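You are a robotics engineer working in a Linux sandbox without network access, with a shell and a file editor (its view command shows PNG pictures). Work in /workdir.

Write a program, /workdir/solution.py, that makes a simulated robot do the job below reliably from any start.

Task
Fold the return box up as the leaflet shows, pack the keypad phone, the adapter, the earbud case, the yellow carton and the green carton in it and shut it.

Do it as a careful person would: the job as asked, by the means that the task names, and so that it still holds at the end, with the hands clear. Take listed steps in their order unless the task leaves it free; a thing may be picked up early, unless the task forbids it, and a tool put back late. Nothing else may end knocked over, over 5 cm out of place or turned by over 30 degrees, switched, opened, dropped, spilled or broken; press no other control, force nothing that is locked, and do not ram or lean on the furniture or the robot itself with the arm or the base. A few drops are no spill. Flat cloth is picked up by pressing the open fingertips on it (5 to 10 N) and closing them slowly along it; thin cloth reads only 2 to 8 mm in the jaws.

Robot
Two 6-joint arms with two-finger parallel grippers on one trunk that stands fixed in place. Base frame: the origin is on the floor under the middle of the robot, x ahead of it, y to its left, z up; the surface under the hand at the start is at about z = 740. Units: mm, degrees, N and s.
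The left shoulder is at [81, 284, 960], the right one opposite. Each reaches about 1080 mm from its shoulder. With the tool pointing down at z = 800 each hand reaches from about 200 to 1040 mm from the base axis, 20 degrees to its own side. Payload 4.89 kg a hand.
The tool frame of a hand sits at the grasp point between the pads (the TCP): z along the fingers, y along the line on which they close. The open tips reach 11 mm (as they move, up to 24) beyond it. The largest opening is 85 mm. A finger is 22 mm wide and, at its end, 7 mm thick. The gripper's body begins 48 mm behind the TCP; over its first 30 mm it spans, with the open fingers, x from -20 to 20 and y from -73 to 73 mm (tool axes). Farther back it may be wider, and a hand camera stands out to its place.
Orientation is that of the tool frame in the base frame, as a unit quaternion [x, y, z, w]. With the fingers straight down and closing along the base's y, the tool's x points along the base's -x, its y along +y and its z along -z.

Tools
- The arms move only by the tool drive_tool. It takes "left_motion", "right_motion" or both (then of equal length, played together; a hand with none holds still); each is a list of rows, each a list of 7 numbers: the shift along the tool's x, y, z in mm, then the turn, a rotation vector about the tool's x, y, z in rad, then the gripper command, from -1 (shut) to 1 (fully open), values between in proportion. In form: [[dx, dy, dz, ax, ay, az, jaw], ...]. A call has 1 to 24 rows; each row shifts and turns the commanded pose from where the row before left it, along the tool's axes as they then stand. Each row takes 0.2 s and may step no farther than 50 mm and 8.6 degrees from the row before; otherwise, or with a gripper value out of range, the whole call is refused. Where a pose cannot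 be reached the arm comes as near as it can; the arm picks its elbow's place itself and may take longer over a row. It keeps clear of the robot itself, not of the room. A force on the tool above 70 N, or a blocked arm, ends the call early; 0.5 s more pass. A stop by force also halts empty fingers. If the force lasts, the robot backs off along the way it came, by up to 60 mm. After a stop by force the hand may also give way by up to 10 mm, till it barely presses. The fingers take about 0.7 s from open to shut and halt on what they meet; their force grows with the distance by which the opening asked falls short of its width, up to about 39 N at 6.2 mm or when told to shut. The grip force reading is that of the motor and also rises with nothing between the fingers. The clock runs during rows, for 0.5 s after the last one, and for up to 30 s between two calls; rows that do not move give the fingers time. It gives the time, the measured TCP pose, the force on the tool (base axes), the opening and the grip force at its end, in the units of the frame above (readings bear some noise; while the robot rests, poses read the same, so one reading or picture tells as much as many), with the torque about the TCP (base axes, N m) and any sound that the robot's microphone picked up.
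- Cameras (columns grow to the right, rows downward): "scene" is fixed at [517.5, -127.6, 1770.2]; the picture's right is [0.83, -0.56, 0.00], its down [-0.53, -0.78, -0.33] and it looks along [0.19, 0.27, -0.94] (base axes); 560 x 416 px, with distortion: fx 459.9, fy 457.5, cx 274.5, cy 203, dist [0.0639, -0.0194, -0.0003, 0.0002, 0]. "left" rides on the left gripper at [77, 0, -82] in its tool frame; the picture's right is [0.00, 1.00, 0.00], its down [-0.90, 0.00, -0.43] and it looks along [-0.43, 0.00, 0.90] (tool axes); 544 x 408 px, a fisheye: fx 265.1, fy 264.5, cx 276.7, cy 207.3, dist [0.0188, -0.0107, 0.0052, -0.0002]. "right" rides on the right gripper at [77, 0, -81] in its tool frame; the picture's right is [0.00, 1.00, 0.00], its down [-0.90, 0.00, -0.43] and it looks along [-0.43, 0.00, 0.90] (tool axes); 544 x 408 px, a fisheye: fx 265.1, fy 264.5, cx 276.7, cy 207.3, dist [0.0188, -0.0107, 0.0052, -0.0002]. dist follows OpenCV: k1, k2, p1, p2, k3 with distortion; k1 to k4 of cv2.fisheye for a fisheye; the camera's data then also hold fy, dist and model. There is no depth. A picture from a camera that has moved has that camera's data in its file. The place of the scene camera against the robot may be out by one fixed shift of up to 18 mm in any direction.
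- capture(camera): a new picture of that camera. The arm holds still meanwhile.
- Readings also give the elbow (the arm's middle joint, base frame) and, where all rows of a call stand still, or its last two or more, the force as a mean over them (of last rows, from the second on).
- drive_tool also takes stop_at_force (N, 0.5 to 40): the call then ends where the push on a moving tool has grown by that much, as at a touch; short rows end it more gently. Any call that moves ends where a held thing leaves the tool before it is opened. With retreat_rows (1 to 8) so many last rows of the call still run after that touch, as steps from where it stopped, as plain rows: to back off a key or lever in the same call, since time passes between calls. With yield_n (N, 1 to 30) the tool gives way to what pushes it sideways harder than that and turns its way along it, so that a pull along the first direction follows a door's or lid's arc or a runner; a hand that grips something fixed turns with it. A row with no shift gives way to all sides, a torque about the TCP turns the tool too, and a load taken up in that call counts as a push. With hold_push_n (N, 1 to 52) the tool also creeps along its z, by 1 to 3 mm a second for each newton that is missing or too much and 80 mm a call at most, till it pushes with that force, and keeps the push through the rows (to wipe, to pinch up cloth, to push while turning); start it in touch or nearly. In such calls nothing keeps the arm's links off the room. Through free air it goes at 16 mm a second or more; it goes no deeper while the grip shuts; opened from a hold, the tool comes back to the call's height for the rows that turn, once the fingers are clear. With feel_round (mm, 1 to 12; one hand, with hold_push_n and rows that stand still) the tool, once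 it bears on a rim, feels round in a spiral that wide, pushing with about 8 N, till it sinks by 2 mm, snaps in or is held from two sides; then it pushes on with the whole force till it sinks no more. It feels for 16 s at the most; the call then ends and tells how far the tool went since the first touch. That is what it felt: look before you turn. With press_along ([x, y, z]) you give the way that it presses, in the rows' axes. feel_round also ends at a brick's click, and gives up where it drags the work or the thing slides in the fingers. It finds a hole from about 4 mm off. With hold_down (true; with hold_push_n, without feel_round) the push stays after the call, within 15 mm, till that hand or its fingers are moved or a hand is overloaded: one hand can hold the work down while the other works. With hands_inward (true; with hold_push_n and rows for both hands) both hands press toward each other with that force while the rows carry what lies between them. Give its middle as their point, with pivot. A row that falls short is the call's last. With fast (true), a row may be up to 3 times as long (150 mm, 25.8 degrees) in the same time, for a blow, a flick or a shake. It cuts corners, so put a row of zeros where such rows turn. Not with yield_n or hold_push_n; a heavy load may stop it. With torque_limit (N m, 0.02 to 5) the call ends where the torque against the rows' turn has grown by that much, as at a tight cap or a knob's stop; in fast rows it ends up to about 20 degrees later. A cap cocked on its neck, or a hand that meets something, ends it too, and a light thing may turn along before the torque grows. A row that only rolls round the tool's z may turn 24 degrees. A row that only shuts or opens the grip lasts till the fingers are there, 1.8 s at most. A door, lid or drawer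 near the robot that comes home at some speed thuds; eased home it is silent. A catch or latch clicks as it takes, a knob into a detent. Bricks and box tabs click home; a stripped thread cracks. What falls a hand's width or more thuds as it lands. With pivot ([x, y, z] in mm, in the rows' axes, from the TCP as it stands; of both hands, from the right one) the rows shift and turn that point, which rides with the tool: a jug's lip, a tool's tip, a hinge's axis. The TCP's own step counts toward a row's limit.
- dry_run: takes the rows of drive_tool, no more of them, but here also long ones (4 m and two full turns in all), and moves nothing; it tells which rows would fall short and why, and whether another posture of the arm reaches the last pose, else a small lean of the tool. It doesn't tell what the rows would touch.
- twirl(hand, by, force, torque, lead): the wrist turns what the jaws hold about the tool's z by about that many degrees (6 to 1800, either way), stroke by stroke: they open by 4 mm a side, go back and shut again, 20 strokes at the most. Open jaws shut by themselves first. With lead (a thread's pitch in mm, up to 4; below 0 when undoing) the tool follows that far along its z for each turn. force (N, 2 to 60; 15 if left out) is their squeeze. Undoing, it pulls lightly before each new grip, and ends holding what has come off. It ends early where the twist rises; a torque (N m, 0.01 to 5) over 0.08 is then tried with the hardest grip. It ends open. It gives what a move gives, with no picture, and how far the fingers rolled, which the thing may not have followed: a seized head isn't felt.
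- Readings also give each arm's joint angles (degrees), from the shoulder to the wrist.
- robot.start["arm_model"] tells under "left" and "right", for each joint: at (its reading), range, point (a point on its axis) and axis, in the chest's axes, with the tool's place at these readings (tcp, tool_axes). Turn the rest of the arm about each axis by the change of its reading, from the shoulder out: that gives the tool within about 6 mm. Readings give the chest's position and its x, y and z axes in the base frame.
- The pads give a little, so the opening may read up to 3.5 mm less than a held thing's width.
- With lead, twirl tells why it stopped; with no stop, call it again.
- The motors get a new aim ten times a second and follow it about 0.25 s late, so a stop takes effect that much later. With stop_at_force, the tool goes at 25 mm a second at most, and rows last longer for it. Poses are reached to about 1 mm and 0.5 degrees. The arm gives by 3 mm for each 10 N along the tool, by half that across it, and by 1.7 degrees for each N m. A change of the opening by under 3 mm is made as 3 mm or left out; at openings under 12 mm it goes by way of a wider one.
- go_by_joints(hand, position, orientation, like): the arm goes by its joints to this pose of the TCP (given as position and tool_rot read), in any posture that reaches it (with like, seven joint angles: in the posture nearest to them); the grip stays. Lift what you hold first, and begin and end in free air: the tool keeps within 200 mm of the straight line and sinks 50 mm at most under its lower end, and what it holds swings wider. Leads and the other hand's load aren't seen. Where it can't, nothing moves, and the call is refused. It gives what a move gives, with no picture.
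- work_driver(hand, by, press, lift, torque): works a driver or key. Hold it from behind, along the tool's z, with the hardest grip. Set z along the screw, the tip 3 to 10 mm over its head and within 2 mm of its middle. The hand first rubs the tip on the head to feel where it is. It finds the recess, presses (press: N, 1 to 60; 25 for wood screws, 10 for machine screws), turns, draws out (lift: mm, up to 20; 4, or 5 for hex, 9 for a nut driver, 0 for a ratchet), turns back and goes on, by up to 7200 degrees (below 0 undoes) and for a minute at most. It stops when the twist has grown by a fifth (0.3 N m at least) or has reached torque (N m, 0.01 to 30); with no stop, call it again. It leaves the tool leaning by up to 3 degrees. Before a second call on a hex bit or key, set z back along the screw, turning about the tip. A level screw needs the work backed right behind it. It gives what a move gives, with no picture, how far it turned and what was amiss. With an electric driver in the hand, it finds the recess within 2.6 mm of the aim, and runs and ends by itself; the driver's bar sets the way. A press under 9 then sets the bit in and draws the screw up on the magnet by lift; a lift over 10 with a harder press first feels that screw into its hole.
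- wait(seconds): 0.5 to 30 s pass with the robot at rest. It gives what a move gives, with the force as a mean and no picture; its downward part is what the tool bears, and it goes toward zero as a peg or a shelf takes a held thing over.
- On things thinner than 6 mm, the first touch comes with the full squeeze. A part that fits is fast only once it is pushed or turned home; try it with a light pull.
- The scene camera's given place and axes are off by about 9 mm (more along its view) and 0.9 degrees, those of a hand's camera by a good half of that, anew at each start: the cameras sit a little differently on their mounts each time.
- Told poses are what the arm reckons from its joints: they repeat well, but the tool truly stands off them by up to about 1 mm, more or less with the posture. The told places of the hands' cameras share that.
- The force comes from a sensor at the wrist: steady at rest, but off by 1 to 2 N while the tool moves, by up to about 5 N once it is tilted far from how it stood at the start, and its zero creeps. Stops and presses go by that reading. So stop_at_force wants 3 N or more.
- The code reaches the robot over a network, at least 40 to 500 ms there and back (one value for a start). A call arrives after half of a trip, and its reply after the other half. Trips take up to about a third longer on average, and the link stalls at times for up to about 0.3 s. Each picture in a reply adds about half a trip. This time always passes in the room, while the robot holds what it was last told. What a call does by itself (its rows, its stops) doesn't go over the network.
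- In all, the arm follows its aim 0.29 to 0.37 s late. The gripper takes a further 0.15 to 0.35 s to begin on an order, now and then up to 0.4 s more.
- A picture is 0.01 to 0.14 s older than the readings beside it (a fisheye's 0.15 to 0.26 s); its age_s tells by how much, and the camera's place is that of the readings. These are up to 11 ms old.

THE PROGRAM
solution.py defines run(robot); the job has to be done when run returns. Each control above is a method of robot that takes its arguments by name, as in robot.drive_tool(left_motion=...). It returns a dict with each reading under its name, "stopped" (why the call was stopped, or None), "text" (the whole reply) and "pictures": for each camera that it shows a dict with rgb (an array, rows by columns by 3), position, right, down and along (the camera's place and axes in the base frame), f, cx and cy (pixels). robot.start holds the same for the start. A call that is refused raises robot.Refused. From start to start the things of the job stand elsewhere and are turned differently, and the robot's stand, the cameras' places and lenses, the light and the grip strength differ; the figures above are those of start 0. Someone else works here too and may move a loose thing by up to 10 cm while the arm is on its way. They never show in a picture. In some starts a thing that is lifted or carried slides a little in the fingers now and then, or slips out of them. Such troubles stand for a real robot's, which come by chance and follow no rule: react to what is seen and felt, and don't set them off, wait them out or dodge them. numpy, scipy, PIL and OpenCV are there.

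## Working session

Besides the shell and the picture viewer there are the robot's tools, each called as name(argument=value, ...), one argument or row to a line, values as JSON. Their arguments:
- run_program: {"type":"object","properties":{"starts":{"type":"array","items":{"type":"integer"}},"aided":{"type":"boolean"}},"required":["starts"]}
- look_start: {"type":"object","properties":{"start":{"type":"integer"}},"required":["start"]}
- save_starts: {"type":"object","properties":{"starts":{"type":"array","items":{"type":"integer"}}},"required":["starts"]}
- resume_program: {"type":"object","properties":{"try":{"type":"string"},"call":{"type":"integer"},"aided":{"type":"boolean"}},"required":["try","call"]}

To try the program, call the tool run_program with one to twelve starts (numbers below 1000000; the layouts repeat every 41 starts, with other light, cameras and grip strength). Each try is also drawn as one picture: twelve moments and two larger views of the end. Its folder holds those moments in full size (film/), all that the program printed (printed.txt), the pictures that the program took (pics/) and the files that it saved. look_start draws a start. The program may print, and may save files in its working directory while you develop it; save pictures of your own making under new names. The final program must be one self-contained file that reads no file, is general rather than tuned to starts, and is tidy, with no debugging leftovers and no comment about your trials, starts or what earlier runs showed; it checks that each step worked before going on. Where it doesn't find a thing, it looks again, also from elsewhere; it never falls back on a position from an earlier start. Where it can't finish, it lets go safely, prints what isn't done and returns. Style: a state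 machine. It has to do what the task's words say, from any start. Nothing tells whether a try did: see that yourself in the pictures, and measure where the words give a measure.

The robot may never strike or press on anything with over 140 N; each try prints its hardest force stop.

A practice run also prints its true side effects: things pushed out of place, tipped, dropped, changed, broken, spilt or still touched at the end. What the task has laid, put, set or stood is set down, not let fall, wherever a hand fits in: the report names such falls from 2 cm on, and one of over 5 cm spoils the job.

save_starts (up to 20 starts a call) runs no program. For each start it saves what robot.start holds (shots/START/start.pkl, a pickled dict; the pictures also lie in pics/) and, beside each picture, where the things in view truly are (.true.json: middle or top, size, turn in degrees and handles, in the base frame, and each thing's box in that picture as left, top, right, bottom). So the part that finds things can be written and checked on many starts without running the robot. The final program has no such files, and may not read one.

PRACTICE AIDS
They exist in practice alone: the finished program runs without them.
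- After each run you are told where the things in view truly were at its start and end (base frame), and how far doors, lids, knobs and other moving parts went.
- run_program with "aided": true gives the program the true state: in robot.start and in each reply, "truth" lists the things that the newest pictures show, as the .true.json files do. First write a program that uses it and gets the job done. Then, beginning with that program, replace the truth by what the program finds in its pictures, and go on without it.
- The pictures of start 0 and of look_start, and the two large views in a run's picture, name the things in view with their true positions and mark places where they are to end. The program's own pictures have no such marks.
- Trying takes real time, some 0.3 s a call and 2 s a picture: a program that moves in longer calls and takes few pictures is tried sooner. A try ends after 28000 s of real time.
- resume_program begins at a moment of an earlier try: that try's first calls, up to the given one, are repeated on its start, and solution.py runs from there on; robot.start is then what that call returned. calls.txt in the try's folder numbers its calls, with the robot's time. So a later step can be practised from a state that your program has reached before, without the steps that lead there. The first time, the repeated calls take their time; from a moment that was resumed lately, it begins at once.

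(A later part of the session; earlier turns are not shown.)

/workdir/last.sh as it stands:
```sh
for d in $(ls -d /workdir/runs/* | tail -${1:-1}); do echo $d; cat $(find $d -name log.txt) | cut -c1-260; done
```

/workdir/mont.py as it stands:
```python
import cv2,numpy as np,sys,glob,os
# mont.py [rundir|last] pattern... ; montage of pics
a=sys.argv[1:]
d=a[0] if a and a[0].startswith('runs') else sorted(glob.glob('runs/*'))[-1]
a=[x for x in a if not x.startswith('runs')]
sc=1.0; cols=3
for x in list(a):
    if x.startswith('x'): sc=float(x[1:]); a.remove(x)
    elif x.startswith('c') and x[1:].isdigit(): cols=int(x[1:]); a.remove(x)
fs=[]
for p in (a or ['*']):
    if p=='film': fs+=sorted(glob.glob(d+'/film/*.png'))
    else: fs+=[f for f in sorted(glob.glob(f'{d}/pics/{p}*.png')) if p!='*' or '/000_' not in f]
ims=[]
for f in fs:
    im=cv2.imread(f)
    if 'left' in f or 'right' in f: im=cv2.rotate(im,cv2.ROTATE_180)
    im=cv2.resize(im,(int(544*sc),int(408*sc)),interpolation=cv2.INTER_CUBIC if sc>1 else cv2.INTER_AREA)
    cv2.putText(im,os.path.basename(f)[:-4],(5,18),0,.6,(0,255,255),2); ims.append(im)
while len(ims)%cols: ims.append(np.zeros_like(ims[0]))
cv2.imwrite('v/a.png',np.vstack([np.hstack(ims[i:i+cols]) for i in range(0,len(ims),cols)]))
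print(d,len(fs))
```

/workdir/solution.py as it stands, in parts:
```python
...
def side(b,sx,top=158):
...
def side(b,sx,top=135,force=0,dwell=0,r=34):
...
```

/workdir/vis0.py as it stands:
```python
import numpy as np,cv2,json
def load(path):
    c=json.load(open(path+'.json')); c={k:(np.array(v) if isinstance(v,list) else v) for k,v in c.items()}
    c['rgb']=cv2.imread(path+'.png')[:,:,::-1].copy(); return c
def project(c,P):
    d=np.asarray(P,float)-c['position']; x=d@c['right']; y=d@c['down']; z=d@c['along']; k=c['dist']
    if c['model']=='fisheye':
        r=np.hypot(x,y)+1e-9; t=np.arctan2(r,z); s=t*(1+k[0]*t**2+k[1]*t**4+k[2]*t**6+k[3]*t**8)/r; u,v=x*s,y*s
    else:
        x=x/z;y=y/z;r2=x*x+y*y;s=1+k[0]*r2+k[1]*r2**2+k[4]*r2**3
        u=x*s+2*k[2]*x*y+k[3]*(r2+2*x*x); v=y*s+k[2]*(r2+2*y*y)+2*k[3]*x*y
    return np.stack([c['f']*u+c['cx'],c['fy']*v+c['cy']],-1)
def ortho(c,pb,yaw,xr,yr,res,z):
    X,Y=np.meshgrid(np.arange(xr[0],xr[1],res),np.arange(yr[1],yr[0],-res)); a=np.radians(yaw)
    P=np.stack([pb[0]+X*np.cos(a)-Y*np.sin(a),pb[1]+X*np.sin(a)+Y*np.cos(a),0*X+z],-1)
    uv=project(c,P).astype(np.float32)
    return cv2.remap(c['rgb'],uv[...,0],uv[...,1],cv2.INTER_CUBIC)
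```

```bash
cd /workdir && ./last.sh | grep -v 'touch\|above'; python3 mont.py x1.0 c3 | tail -1
```

```text
/workdir/runs/033_start21
   cap scene BW=91 FW=91 LLW=98 LS=91 L=58 LF=48 RBE=90 RLW=92 WT=82 b0,0,-89
[294.2] slide r:[7.2 41.1 82.9] F[-0.2 -1.0 3.4] w0 g24 LBE=90 L=62 b0,0,-89 
   resync left [1.5 0.4 -7.1]
[295.5] off l:[-20.1 -116.9 76.6] F[-0.5 -0.9 1.2] w0 g23 FW=89 L=61 b0,0,-89 
[296.7] down r:[7.5 40.6 79.2] F[-1.5 0.9 3.6] w0 g24 L=66 b0,0,-89 
   cap scene  b0,0,-89
   cap left  b0,0,-89
[299.7] pre l:[-2.9 -98.2 84.5] F[0.0 0.8 -0.9] w0 g23 L=67 b0,0,-89 
[300.8] tuck l:[-3.4 -81.8 84.9] F[-0.9 -2.6 -1.5] w0 g19 BW=90 L=66 LF=55 b1,-0,-89 
[301.9] tuck l:[-3.3 -75.9 77.0] F[0.2 -2.9 -0.6] w0 g19 LF=72 b1,-0,-89 
[303.1] tuck l:[-3.2 -69.3 72.7] F[-0.6 -3.6 -0.6] w0 g19 LF=85 b1,-0,-89 
[304.2] tuck l:[-3.1 -64.3 70.9] F[0.3 -3.9 -0.8] w0 g19 LF=94 b1,-0,-89 
[305.3] tuck l:[-3.2 -56.8 71.3] F[-0.5 -4.2 -1.0] w0 g19 BW=89 L=65 LF=108 b1,-0,-89 
   cap scene  b1,-0,-89
   cap left  b1,-0,-89
[307.2] down r:[7.8 41.9 80.3] F[1.2 2.8 11.1] w0 g23 IW=96 b1,-0,-89 
[308.3] down r:[7.7 41.5 75.7] F[1.1 2.6 10.5] w0 g23 BW=88 LBE=89 L=73 LF=109 b1,-0,-89 
[309.5] down r:[7.7 42.3 73.2] F[1.2 4.1 12.9] w0 g23 BW=86 L=79 LF=107 b1,-0,-89 
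[310.6] down r:[7.7 42.3 71.8] F[-0.3 2.9 17.4] w0 g23 L=82 LF=105 RBE=89 b0,0,-89 
[311.7] down r:[7.9 42.9 70.7] F[-0.2 1.3 24.3] w0 g23 L=84 LF=103 b0,0,-89 tilt1 
[313.4] off l:[-102.8 -116.4 132.3] F[0.2 1.3 -1.7] w0 g23 BW=87 L=96 LF=83 WT=83 b0,1,-89 
[314.6] up r:[7.2 39.9 68.6] F[-0.5 -0.3 -0.5] w0 g23  b0,1,-89 
[315.7] up r:[7.2 40.0 78.7] F[-0.3 -0.6 -1.0] w0 g24  b0,1,-89 
[316.8] up r:[7.2 39.8 108.6] F[-0.4 -0.5 -0.8] w0 g23  b0,1,-89 
[318.1] over r:[7.9 -12.8 99.4] F[0.1 -0.6 -0.2] w0 g24 RS=91 b0,1,-89 
[319.2] push r:[7.1 -17.1 83.9] F[-0.6 -0.3 0.1] w0 g24  b0,1,-89 
[320.4] push r:[7.9 -18.6 75.8] F[-0.0 -1.2 -0.4] w0 g23  b0,1,-89 
[321.5] push r:[7.8 -18.3 68.1] F[-0.6 -0.3 -0.4] w0 g24  b0,1,-89 
[322.6] push r:[7.8 -18.3 63.6] F[-0.7 -0.5 -0.3] w0 g23  b0,1,-89 
[323.7] push r:[7.8 -18.4 62.3] F[-0.0 -2.1 7.6] w0 g23  b0,1,-89 
[325.2] up r:[7.6 -18.3 158.4] F[-0.3 -0.5 -0.8] w0 g23 LLW=97 b0,1,-89 
   cap scene  b0,1,-89
   cap right  b0,1,-89
runs/033_start21 7
```

View /workdir/v/a.png

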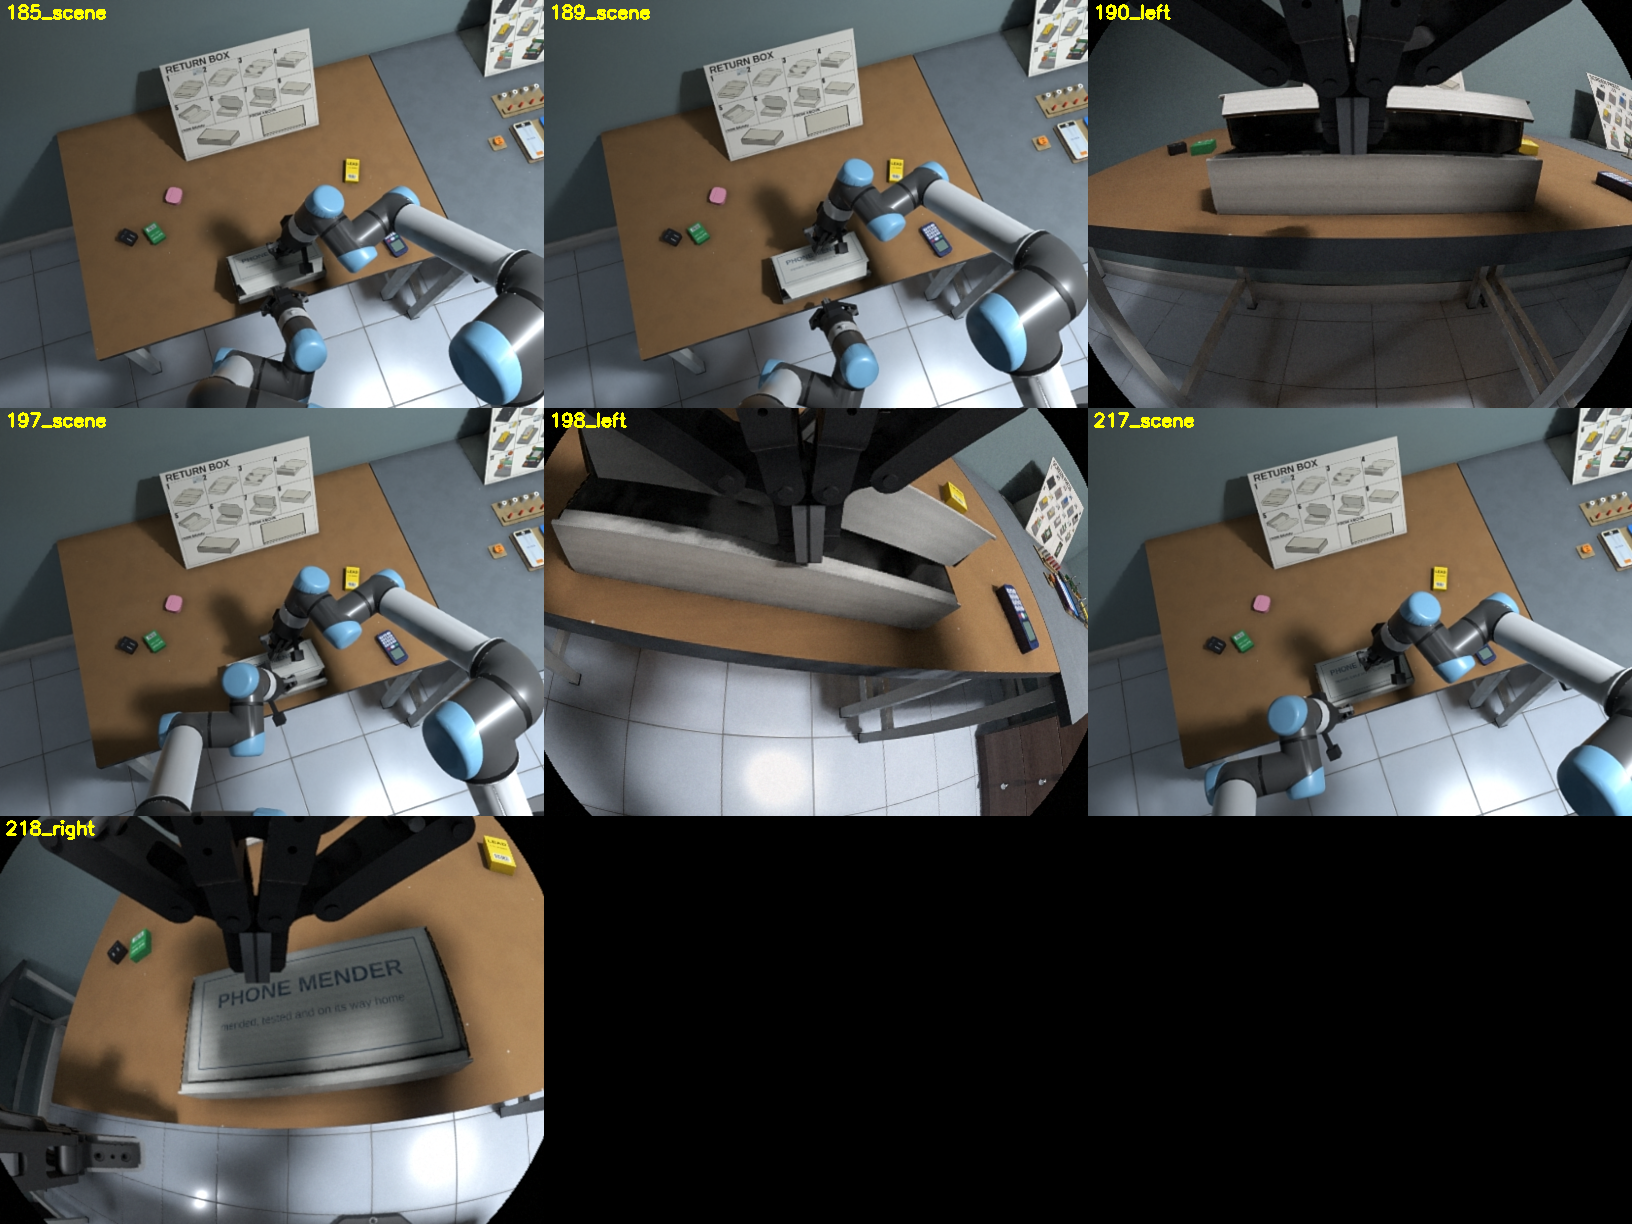

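```bash
cd /workdir && python3 - <<'EOF'
import json,os,pickle,numpy as np
for s in sorted(int(x) for x in os.listdir('shots')):
    T={}
    for c in ['scene','left','right']:
        for t in json.load(open(f'shots/{s}/pics/000_{c}.true.json'))['things']: T[t['name']]=t
    b=T.get('return box'); st=pickle.load(open(f'shots/{s}/start.pkl','rb'))
    line=f"{s:2d} {b['centre'][0]:.0f},{b['centre'][1]:.0f},{b['centre'][2]:.0f} y{b['yaw']:.0f}"
    for n in ['keypad phone','yellow carton','adapter','earbud case','green carton']:
        t=T.get(n)
        line+=f"|"+(f"{t['centre'][0]:.0f},{t['centre'][1]:.0f},{t['yaw']:.0f}" if t else '-')
    print(line)
    for n,t in T.items(): globals().setdefault('S',{}).setdefault(n,set()).add(tuple(t.get('size',())))
print({k:v for k,v in S.items() if 'return box ' not in k})
print(st['left_position'],st['right_position'])
EOF
cat o41.py
```

```text
 0 745,21,741 y-62|725,-237,-172|919,-208,-59|917,323,62|616,369,32|785,379,162
 1 659,43,741 y-107|522,-156,-74|620,-266,130|542,260,-68|837,329,68|734,341,-135
 2 736,-80,741 y-20|739,-345,64|628,-329,40|868,232,-111|793,313,-61|598,134,171
 3 774,-126,741 y-104|771,-413,-79|830,-327,122|882,188,-85|889,78,-6|675,118,93
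 4 764,-95,741 y-85|660,-375,151|755,-335,-6|695,120,75|812,150,-17|632,240,63
 5 723,-88,741 y73|717,-400,104|919,-292,19|849,154,-2|697,159,-93|721,300,-57
 6 783,149,741 y-84|746,-213,-74|865,-69,96|735,386,-86|773,451,12|970,429,98
 7 773,-42,741 y-74|733,-299,73|884,-337,141|961,221,138|799,191,-176|689,193,3
 8 705,-15,741 y-71|683,-309,-44|860,-316,160|909,221,-46|617,336,88|616,202,29
 9 671,-67,741 y-99|684,-403,79|864,-295,124|820,164,-14|723,275,167|671,192,178
10 720,-64,741 y-86|848,-267,-93|755,-379,-81|609,235,-12|844,224,100|739,164,172
11 683,-86,741 y-65|636,-387,126|813,-301,47|661,255,-20|800,185,140|573,218,-151
12 696,146,741 y154|694,-218,-92|800,-149,-127|789,344,-168|854,448,166|676,423,-140
13 639,-25,741 y120|560,-276,-67|726,-275,-172|798,176,-131|716,250,1|549,192,76
14 745,-4,741 y-98|723,-313,39|895,-261,-76|896,256,-175|735,213,-113|769,293,9
15 696,56,741 y-74|668,-305,-121|777,-214,95|904,285,-103|670,286,-166|558,266,-27
16 647,49,741 y-108|649,-337,-35|771,-311,175|600,339,30|756,258,74|884,242,-168
17 794,-7,741 y-102|748,-390,-46|944,-270,98|747,331,13|940,326,-56|951,241,127
18 673,-69,741 y-88|614,-418,-58|870,-286,102|773,284,-43|602,280,141|762,149,-16
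19 783,-90,741 y-88|716,-331,-85|843,-455,-117|1046,118,-92|854,160,-159|683,147,-122
20 781,6,741 y-101|895,-391,143|797,-224,-100|836,337,28|683,224,-31|805,241,74
21 745,44,741 y-89|623,-291,102|855,-261,-113|846,409,136|931,258,-31|836,336,110
22 745,30,741 y-95|725,-177,-107|874,-213,141|986,198,-57|654,332,-2|896,379,-178
23 821,37,741 y106|808,-225,-76|1048,-183,115|930,263,68|899,343,87|764,257,155
24 735,-86,741 y-92|679,-348,-15|923,-312,141|861,275,108|818,170,11|740,172,116
25 699,-106,741 y-89|655,-340,11|751,-357,-42|683,204,-124|803,105,-95|583,124,105
26 670,-79,741 y-100|761,-450,73|747,-310,-114|764,141,142|726,282,93|672,162,14
27 715,14,741 y-102|783,-318,-174|613,-241,-76|763,258,-26|848,231,57|658,243,-123
28 778,-39,741 y-69|702,-238,84|949,-215,66|680,351,10|799,277,180|670,199,42
29 745,-2,741 y-76|701,-256,-75|826,-258,150|810,357,-115|684,352,144|764,253,-171
30 620,-64,741 y-104|695,-329,-70|631,-439,86|687,151,-57|677,225,-26|799,112,-153
31 691,-33,741 y-124|597,-419,-166|878,-357,-120|672,264,-150|600,210,93|818,251,-37
32 775,-87,741 y-87|681,-302,166|988,-294,43|834,284,14|773,188,-149|999,141,115
33 685,-81,741 y-86|921,-329,-31|736,-453,-21|651,170,-18|825,241,134|564,123,-155
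34 667,36,741 y-86|707,-299,10|739,-195,-111|627,268,88|672,398,-33|576,391,38
35 663,103,741 y-76|635,-146,155|761,-184,-147|676,460,-62|575,442,100|841,393,130
36 612,-6,741 y-104|741,-369,-168|573,-272,64|715,203,155|660,283,-35|843,310,125
37 619,-16,741 y-82|669,-247,-68|802,-221,118|668,267,-11|811,307,78|549,191,15
38 650,-139,741 y-74|651,-415,-82|834,-313,-49|555,224,52|657,227,-74|855,168,153
39 777,63,741 y-75|707,-143,-141|895,-228,43|758,480,71|764,336,82|862,363,-114
40 757,-116,741 y-74|808,-441,104|914,-326,-10|958,135,130|866,135,-50|713,146,-163
41 745,21,741 y-62|725,-237,-172|919,-208,-59|917,323,62|616,369,32|785,379,162
42 659,43,741 y-107|522,-156,-74|620,-266,130|542,260,-68|837,329,68|734,341,-135
43 736,-80,741 y-20|739,-345,64|628,-328,40|868,233,-111|793,313,-61|598,134,171
46 723,-88,741 y73|717,-400,104|919,-292,19|849,154,-2|697,159,-93|721,300,-57
82 745,21,741 y-62|725,-237,-172|919,-208,-59|917,323,62|616,369,32|785,379,162
83 659,43,741 y-107|522,-156,-74|620,-266,130|542,260,-68|837,329,68|734,341,-135
{'return box': {(243.0, 121.0, 3.0)}, 'keypad phone': {(44.0, 98.0, 17.0)}, 'adapter': {(36.0, 44.0, 18.0)}, 'earbud case': {(48.0, 42.0, 18.0)}, 'yellow carton': {(38.0, 72.0, 18.0)}, 'green carton': {(38.0, 56.0, 17.0)}}
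[548.7, 324.4, 1011.9] [529.0, -185.4, 1047.5]
import numpy as np,cv2,sys
from vis0 import *
ims=[]
for s in range(int(sys.argv[1]),int(sys.argv[2])):
    c=load(f'shots/{s}/pics/000_scene')
    im=ortho(c,(0,0),-90,(-640,640),(380,1260),4,740)[:,:,::-1].copy()
    for x in (500,700,900,1100): cv2.line(im,(0,int((1260-x)/4)),(8,int((1260-x)/4)),(0,0,255),1); cv2.line(im,(156,int((1260-x)/4)),(164,int((1260-x)/4)),(0,0,255),1)
    cv2.putText(im,str(s),(10,18),0,.6,(0,255,255),2); ims.append(im)
while len(ims)%5: ims.append(0*ims[0])
cv2.imwrite('v/a.png',np.vstack([np.hstack(ims[i:i+5]) for i in range(0,len(ims),5)]))
```

```bash
cd /workdir && python3 - <<'EOF'
import cv2,numpy as np
ims=[]
for s in (2,5,12,13,19,23,30,39):
    row=[]
    for c in ('scene','left','right'):
        im=cv2.imread(f'shots/{s}/pics/000_{c}.png')
        if c!='scene': im=cv2.rotate(im,cv2.ROTATE_180)
        im=cv2.resize(im,(320,240),interpolation=cv2.INTER_AREA); cv2.putText(im,str(s),(5,18),0,.6,(0,255,255),2); row.append(im)
    ims.append(np.hstack(row))
cv2.imwrite('v/a.png',np.vstack([np.hstack(ims[i:i+2]) for i in range(0,8,2)]))
EOF
```

```text
(no output)
```

View /workdir/v/a.png

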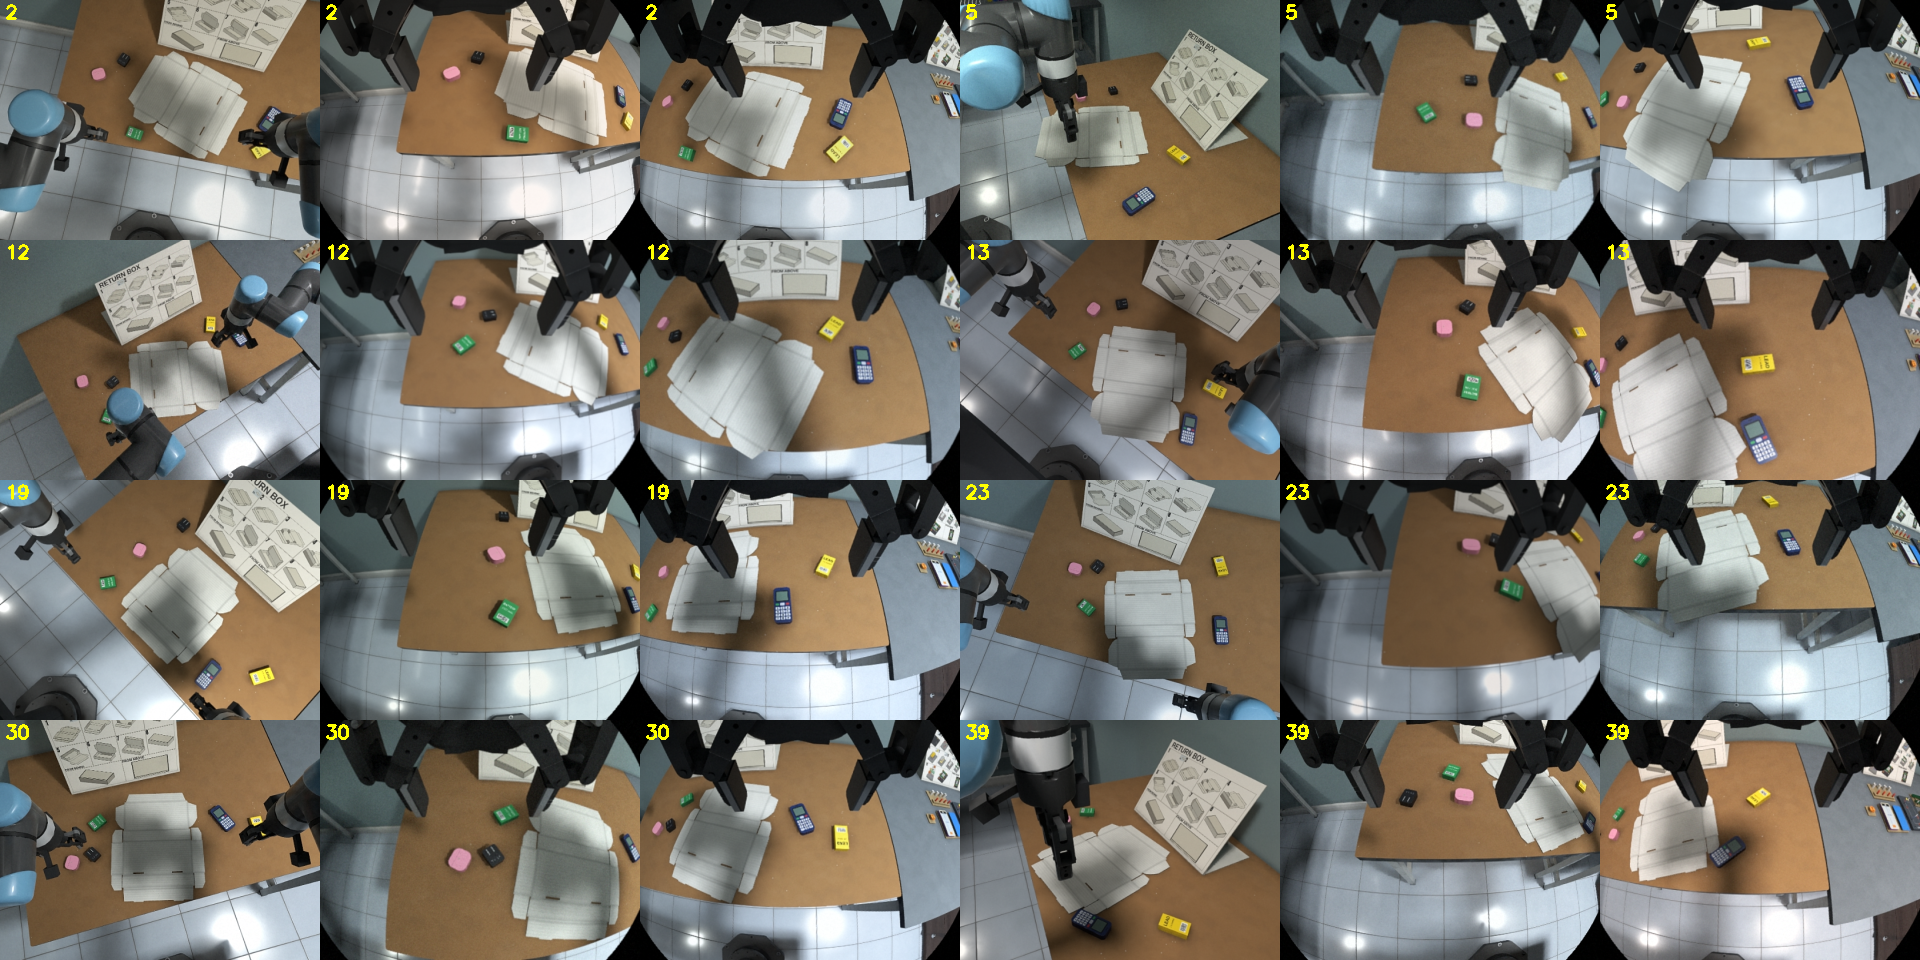

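```bash
cd /workdir && cat > crops.py <<'EOF'
import json,os,cv2,numpy as np
from vis0 import *
N=['keypad phone','yellow carton','adapter','earbud case','green carton']
rows={n:[] for n in N}
for s in range(41):
    for cam in ('left','right'):
        c=load(f'shots/{s}/pics/000_{cam}')
        for t in json.load(open(f'shots/{s}/pics/000_{cam}.true.json'))['things']:
            if t['name'] in N and (cam=='right')==(t['name'] in N[:2]):
                im=ortho(c,t['centre'],t['yaw'],(-55,55),(-60,60),1.1,757)
                rows[t['name']].append(im[:,:,::-1])
out=[]
for n in N:
    r=rows[n][:36]; r+= [r[0]*0]*(36-len(r))
    out+= [np.hstack(r[:18]),np.hstack(r[18:])]
cv2.imwrite('v/a.png',np.vstack(out))
EOF
python3 crops.py
```

```text
(no output)
```

View /workdir/v/a.png

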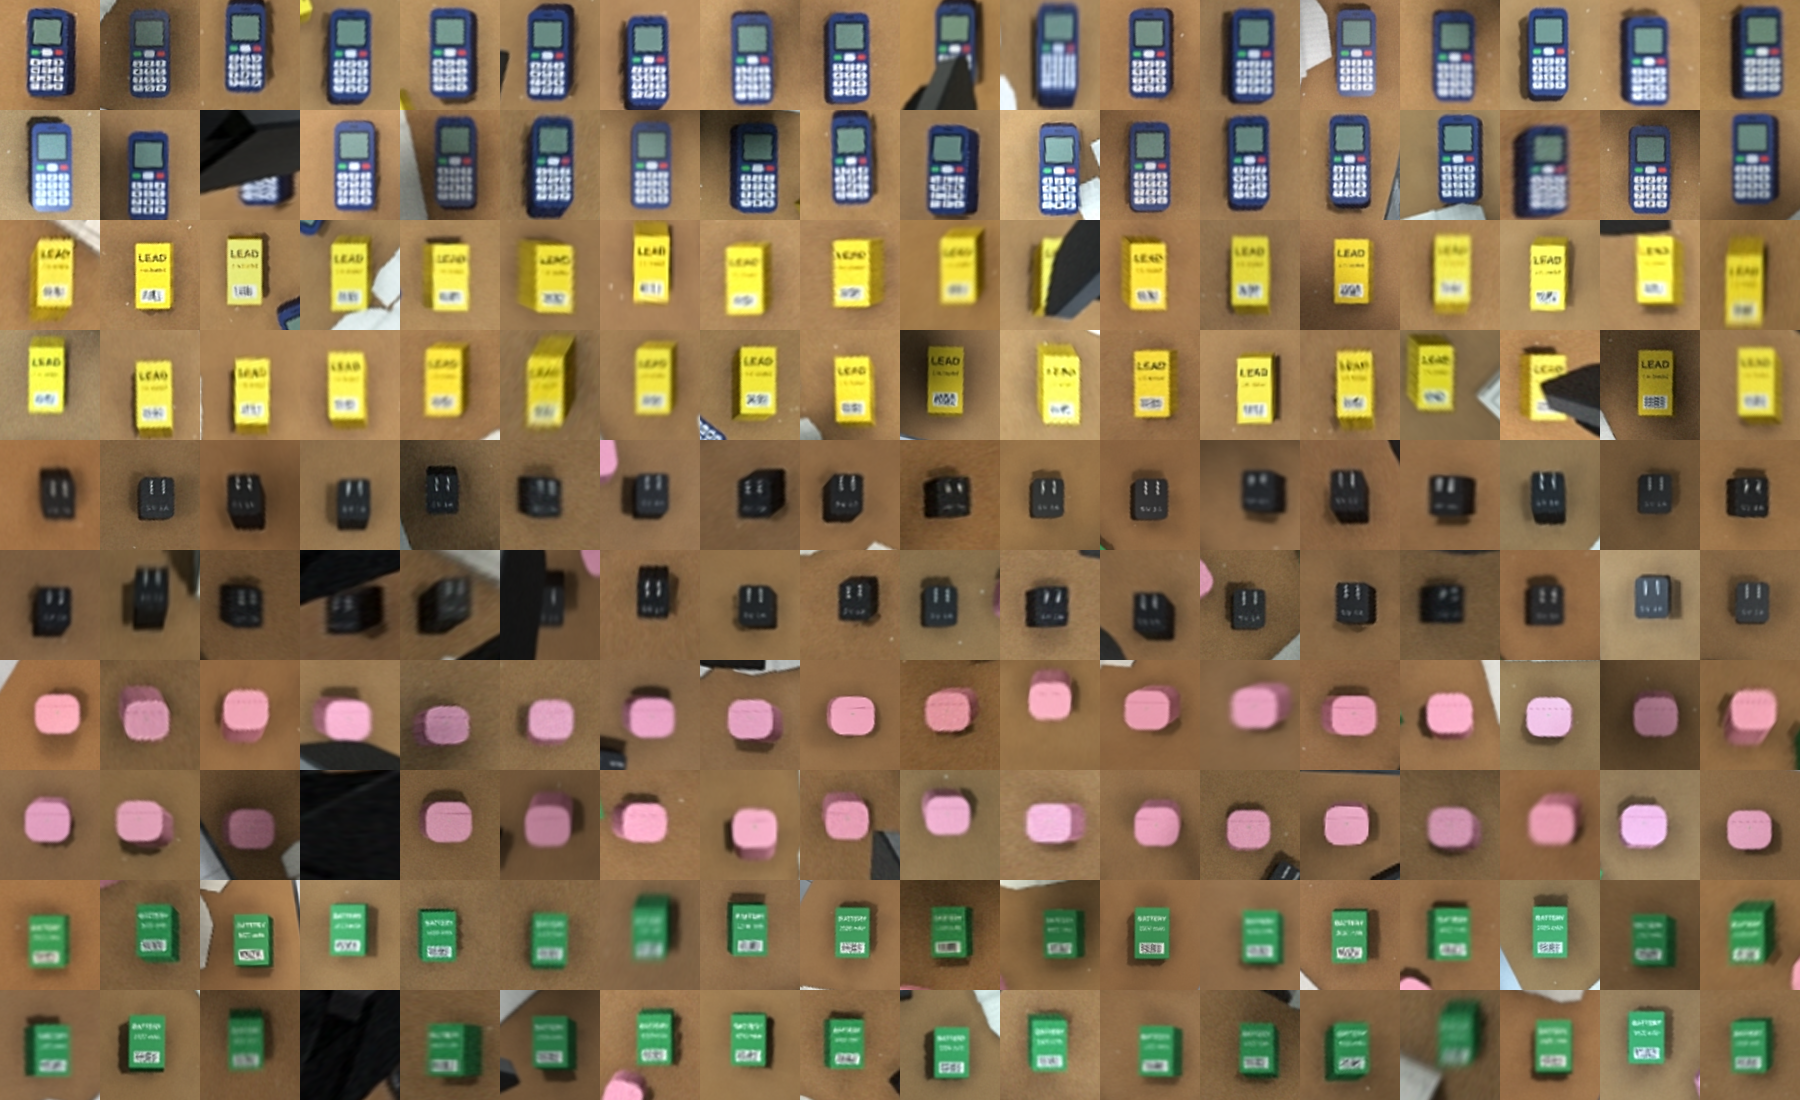

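```bash
mkdir -p /workdir/src && cd /workdir/src && cat > a_base.py <<'EOF'
"""Folds the return box, packs five things in it and shuts it.

Units are mm, degrees, N and s. Places on the box are given in the box frame: the origin lies on the
table under the middle of the bottom, X runs to the right and Y from the front wall toward the lid.
"""
from collections import namedtuple

import cv2
import numpy as np
from scipy.optimize import least_squares
from scipy.spatial.transform import Rotation

UP = np.array([0.0, 0.0, 1.0])
FINGER_TIP = 24.0          # reach of the shut fingertips beyond the TCP
FINGER_HALF = (11.0, 7.0)  # half size of the shut fingertips along the tool's x and y
FULL_OPENING = 85.0
SIDE_STIFFNESS = 2.7       # N for each mm that the hand gives across the tool
AXIAL_STIFFNESS = 2.0      # the same along the tool

Pose = namedtuple("Pose", "place turn opening")


class Trouble(Exception):
    """A step that did not work."""


def sin(angle):
    return np.sin(np.radians(angle))


def cos(angle):
    return np.cos(np.radians(angle))


def ray(angle):
    return np.stack([cos(angle), sin(angle)], -1)


def wrap(angle, period=360.0):
    return (angle + period / 2) % period - period / 2


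def spin_about_z(angle):
    return Rotation.from_rotvec(UP * angle, degrees=True)


TOOL_DOWN = Rotation.from_quat([0, 1, 0, 0])


def attitude(spin=0.0, lean=(0.0, 0.0)):
    """The tool pointing down, its camera spun from the robot's side, its wrist leaning toward (x, y)."""
    return Rotation.from_rotvec([-lean[1], lean[0], 0], degrees=True) * spin_about_z(spin) * TOOL_DOWN


def spin_and_lean(turn):
    """The inverse of attitude, as one array."""
    back = -turn.apply(UP)
    lean = back[:2] / max(np.hypot(*back[:2]), 1e-9) * np.degrees(np.arccos(np.clip(back[2], -1, 1)))
    return np.array([(turn * attitude(0, lean).inv()).as_rotvec(degrees=True) @ back, *lean])


def tip_reach(opening):
    """How far the fingertips stand beyond the TCP: they swing back as they open."""
    return FINGER_TIP - 0.96 * (56.95 - np.sqrt(57.15 ** 2 - (opening / 2 - 4.9) ** 2))


class Frame:
    """A place and a heading on the table."""

    def __init__(self, x, y, z, yaw):
        self.origin = np.array([x, y, z], float)
        self.yaw = float(yaw)
        self.turn = spin_about_z(yaw)

    def to_base(self, points):
        points = np.asarray(points, float)
        if points.shape[-1] == 2:
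            points = np.concatenate([points, 0 * points[..., :1]], -1)
        return points @ self.turn.as_matrix().T + self.origin

    def to_local(self, points):
        return (np.asarray(points, float) - self.origin) @ self.turn.as_matrix()

    def attitude(self, spin=0.0, lean=(0.0, 0.0)):
        """As attitude(), with the camera starting on this frame's -Y side."""
        return self.turn * attitude(spin + 90, lean)

    def finger(self, point, spin=0.0, lean=(0.0, 0.0), rim=(0, 0)):
        """The pose that puts the shut fingertips at point: their middle, or their rim toward (X, Y)."""
        turn = self.attitude(spin, lean)
        toward = turn.inv().apply(self.turn.apply([rim[0], rim[1], 0]))[:2]
        tip = np.where(np.abs(toward) > 0.5, np.sign(toward), 0) * FINGER_HALF
        return Pose(self.to_base(point) - turn.apply([*tip, FINGER_TIP]), turn, 0.0)

    def jaws(self, x, front, rear, side):
        """The pose that puts the two fingertips at front and rear, both (Y, z), with the camera on side."""
        front, rear = np.array(front, float), np.array(rear, float)
        across = rear - front
        opening = np.hypot(*across)
        turn = self.attitude(90 * side, (0, -np.degrees(np.arctan2(across[1], across[0]))))
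        middle = self.to_base([x, *(front + rear) / 2])
        return Pose(middle - turn.apply(UP * tip_reach(opening)), turn, opening)


def shifted(pose, shift):
    return pose._replace(place=pose.place + np.asarray(shift, float))


class Arm:
    """One arm: its readings, and the pose that it was last told to take."""

    def __init__(self, rig, name, side):
        self.rig, self.name, self.side = rig, name, side
        self.aim = self.pose._replace(opening=FULL_OPENING if self.width > 80 else self.width * (self.width > 2))
        self.holding_down = False

    @property
    def pose(self):
        reading = self.rig.reading
        return Pose(np.array(reading[self.name + "_position"], float),
                    Rotation.from_quat(reading[self.name + "_tool_rot"]), self.width)

    @property
    def width(self):
        return float(self.rig.reading[self.name + "_gripper_width"])

    @property
    def force(self):
        return np.array(self.rig.reading[self.name + "_wrist_force"], float)

    def take_aim_from_reading(self):
        self.aim = self.pose._replace(opening=self.aim.opening)

    def reach_margin(self, pose):
        """How far short of full stretch the arm stays at this pose."""
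        wrist = pose.place - pose.turn.apply(UP * 250) - [60, -420 * self.side, 1020]
        return 925 - np.linalg.norm(wrist)

    def move(self, *poses, **options):
        return self.rig.move({self: list(poses)}, **options)

    def travel(self, *poses):
        self.rig.travel({self: list(poses)})

    def grip(self, opening):
        self.move(self.aim._replace(opening=opening))

    def lift(self, height, shift=(0, 0, 0)):
        """Goes straight up off whatever the hand presses on, then by shift."""
        self.take_aim_from_reading()
        top = shifted(self.aim, UP * height)
        self.holding_down = False
        self.move(top)
        self.take_aim_from_reading()
        if np.any(shift) or top.place[2] - self.aim.place[2] > 30:
            self.travel(shifted(top, shift))

    def touch(self, pose, force=4):
        """Moves toward pose till the hand meets something; tells whether it did."""
        return self.move(pose, stop_at_force=force)

    def hold_down(self, force):
        down = self.aim.turn.inv().apply(-UP)
        self.move(self.aim, dwell=6, hold_push_n=force, hold_down=True, press_along=[float(v) for v in down])
        self.holding_down = True


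class Rig:
    """The robot: turns poses into rows for drive_tool and keeps the newest reading."""

    def __init__(self, robot):
        self.robot = robot
        self.reading = robot.start
        self.clicks = 0
        self.left, self.right = Arm(self, "left", -1), Arm(self, "right", 1)
        self.arms = (self.left, self.right)

    def arm(self, side):
        return self.right if side > 0 else self.left

    def note(self, reply):
        self.reading = reply
        self.clicks += sum(line.count("click") for line in reply["text"].split("\n") if line.startswith("heard"))
        return reply

    def wait(self, seconds):
        self.note(self.robot.wait(seconds=seconds))

    @staticmethod
    def rows(start, end, count):
        spin = (start.turn.inv() * end.turn).as_rotvec() / count
        jaw = float(np.clip(2 * end.opening / FULL_OPENING - 1, -1, 1))
        shifts = [(start.turn * Rotation.from_rotvec(spin * k)).inv().apply(end.place - start.place) / count
                  for k in range(count)]
        return [[float(v) for v in (*shift, *spin, jaw)] for shift in shifts]

    def move(self, paths, step=48.0, dwell=0, **options):
        """Moves the arms together through their poses; tells whether a touch ended the move."""
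        rows = {arm: [] for arm in paths}
        for k in range(len(next(iter(paths.values())))):
            legs = {arm: (path[k - 1] if k else arm.aim, path[k]) for arm, path in paths.items()}
            count = max(max(np.linalg.norm(b.place - a.place) / step,
                            np.degrees((a.turn.inv() * b.turn).magnitude()) / 8.4) for a, b in legs.values())
            for arm, (a, b) in legs.items():
                rows[arm] += self.rows(a, b, max(1, int(np.ceil(count - 1e-6))))
        for arm in paths:
            rows[arm] += [[0.0] * 6 + rows[arm][-1][6:]] * dwell
        for first in range(0, len(next(iter(rows.values()))), 24):
            motions = {arm.name + "_motion": rows[arm][first:first + 24] for arm in paths}
            reply = self.note(self.robot.drive_tool(**motions, **options))
            short = "out of reach" in reply["text"]
            if reply["stopped"] or short:
                break
        touched = bool(reply["stopped"]) and "on the row's line" in reply["stopped"]
        for arm, path in paths.items():
            line = path[-1].place - arm.aim.place
            if touched and len(path) == 1 and line @ line > 0.01:
                part = (arm.pose.place - arm.aim.place) @ line / (line @ line)
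                arm.aim = path[-1]._replace(place=arm.aim.place + part * line)
            else:
                arm.aim = path[-1]
                if reply["stopped"] or short or "hold_push_n" in options:
                    arm.take_aim_from_reading()
        if short:
            raise Trouble("a pose is out of reach")
        if reply["stopped"] and "stop_at_force" not in options:
            raise Trouble("the arm was stopped: " + reply["stopped"])
        return bool(reply["stopped"])

    def travel(self, paths):
        """Moves through free air, the wrists spinning the way that keeps them off their ends."""
        fine = {arm: [] for arm in paths}
        for k in range(len(next(iter(paths.values())))):
            legs = {arm: (path[k - 1] if k else arm.aim, path[k]) for arm, path in paths.items()}
            angles = {arm: (spin_and_lean(a.turn), spin_and_lean(b.turn)) for arm, (a, b) in legs.items()}
            count = max(*(np.linalg.norm(b.place - a.place) / 47 for a, b in legs.values()),
                        *(np.linalg.norm(b - a) / 8 for a, b in angles.values()), 1)
            for part in np.linspace(0, 1, int(np.ceil(count)) + 1)[1:]:
                for arm, (a, b) in legs.items():
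                    spin, *lean = angles[arm][0] + part * (angles[arm][1] - angles[arm][0])
                    fine[arm].append(Pose(a.place + part * (b.place - a.place), attitude(spin, lean), b.opening))
        self.move(fine)
        for arm in paths:
            miss = arm.pose.place - arm.aim.place
            twist = (arm.pose.turn * arm.aim.turn.inv()).as_rotvec()
            if np.linalg.norm(miss) > 1.5 or np.degrees(np.linalg.norm(twist)) > 0.7:
                arm.take_aim_from_reading()
            else:
                arm.aim = Pose(arm.aim.place + miss / 2, Rotation.from_rotvec(twist / 2) * arm.aim.turn,
                               arm.aim.opening)

EOF
cat > d_survey.py <<'EOF'
import pickle
def run(robot):
    rig=Rig(robot); out=[]
    def cap(a,tag):
        r=rig.note(robot.capture(camera=a.name)); out.append(dict(tag=tag,hand=a.name,pic=dict(r['pictures'][a.name]),place=a.pose.place,quat=a.pose.turn.as_quat(),width=a.width,truth=r.get('truth'),joints=r[a.name+'_joint angles']))
    P=lambda a,x,y,z,spin=0,lean=(0,0):Pose(np.array([x,-a.side*y,z],float),attitude(spin*a.side,lean),0)
    rig.travel({a:[P(a,620,250,1080)] for a in rig.arms})
    for a in rig.arms: cap(a,'wide')
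    rig.travel({a:[P(a,760,270,1050,0,(-24,0))] for a in rig.arms})
    for a in rig.arms: cap(a,'far')
    for a in rig.arms:
        o=rig.arm(-a.side)
        rig.travel({a:[P(a,710,60,1000,80)],o:[P(o,560,400,1000)]}); cap(a,'in')
        a.travel(P(a,720,20,940,0)); cap(a,'low')
        a.travel(P(a,700,20,1020,-70)); cap(a,'out')
    print(rig.reading['clock'])
    pickle.dump(out,open('survey.pkl','wb'))
    for a,p in ((rig.right,P(rig.right,1100,100,770)),(rig.right,P(rig.right,1100,100,930)),(rig.right,P(rig.right,1200,300,770,0,(-30,0))),(rig.right,P(rig.right,1100,100,850,0,(0,-22)))):
        pass
EOF
cd .. && cat src/a_base.py src/d_survey.py > solution.py && python3 - <<'EOF'
import sys; sys.path.insert(0,'/workdir/src')
from a_base import *
for s,l in ((30,(10,-20)),(-100,(0,0)),(170,(-40,5))): print(spin_and_lean(attitude(s,l)))
f=Frame(0,0,0,0); print(f.attitude().as_matrix().round(2), f.attitude(90).as_matrix().round(2))
print(f.finger((0,0,0),90,rim=(-1,0)).place, f.finger((0,0,0),0,(20,0),rim=(1,0)).place, f.jaws(0,(0,0),(10,10),1).turn.as_matrix().round(2))
import pickle
st=pickle.load(open('/workdir/shots/0/start.pkl','rb')); 
for j in st['arm_model']['right']['joints'] if 'joints' in st['arm_model']['right'] else [st['arm_model']['right']]: print(j)
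EOF
```

```text
[ 30.  10. -20.]
[-100.   -0.   -0.]
[170. -40.   5.]
[[-0. -1.  0.]
 [-1.  0.  0.]
 [-0.  0. -1.]] [[ 1. -0.  0.]
 [-0. -1.  0.]
 [-0.  0. -1.]]
[ 1.10000000e+01 -1.34711148e-15  2.40000000e+01] [1.63063509e+00 1.88044025e-15 2.49467639e+01] [[ 1.   -0.   -0.  ]
 [-0.   -0.71  0.71]
 [-0.   -0.71 -0.71]]
{'at': [5.88, 8.17, 0.0, 101.22, 109.33, 90.08, 5.93], 'range': [[-170.0, 170.0], [-95.0, 112.0], [0.0, 0.0], [2.0, 164.0], [-66.0, 273.0], [-170.0, 170.0], [-175.0, 175.0]], 'point': [[60.0, -420.0, 0.0], [45.9, -282.7, 0.0], [45.9, -282.7, 0.0], [119.4, -406.9, 420.7], [487.2, -369.0, 290.5], [474.2, -242.7, 290.5], [573.6, -232.6, 190.4]], 'axis': [[0.0, 0.0, 1.0], [-0.1024, 0.9947, 0.0], [0.0, 0.0, 0.0], [-0.1024, 0.9947, 0.0], [0.1024, -0.9947, 0.0], [-0.9947, -0.1024, 0.0011], [-0.001, -0.0014, -1.0]], 'slides': [False, False, False, False, False, False, False], 'tcp': [573.4, -232.8, 48.4], 'tool_axes': [[-1.0, 0.0009, 0.001], [0.0009, 1.0, -0.0014], [-0.001, -0.0014, -1.0]]}
```

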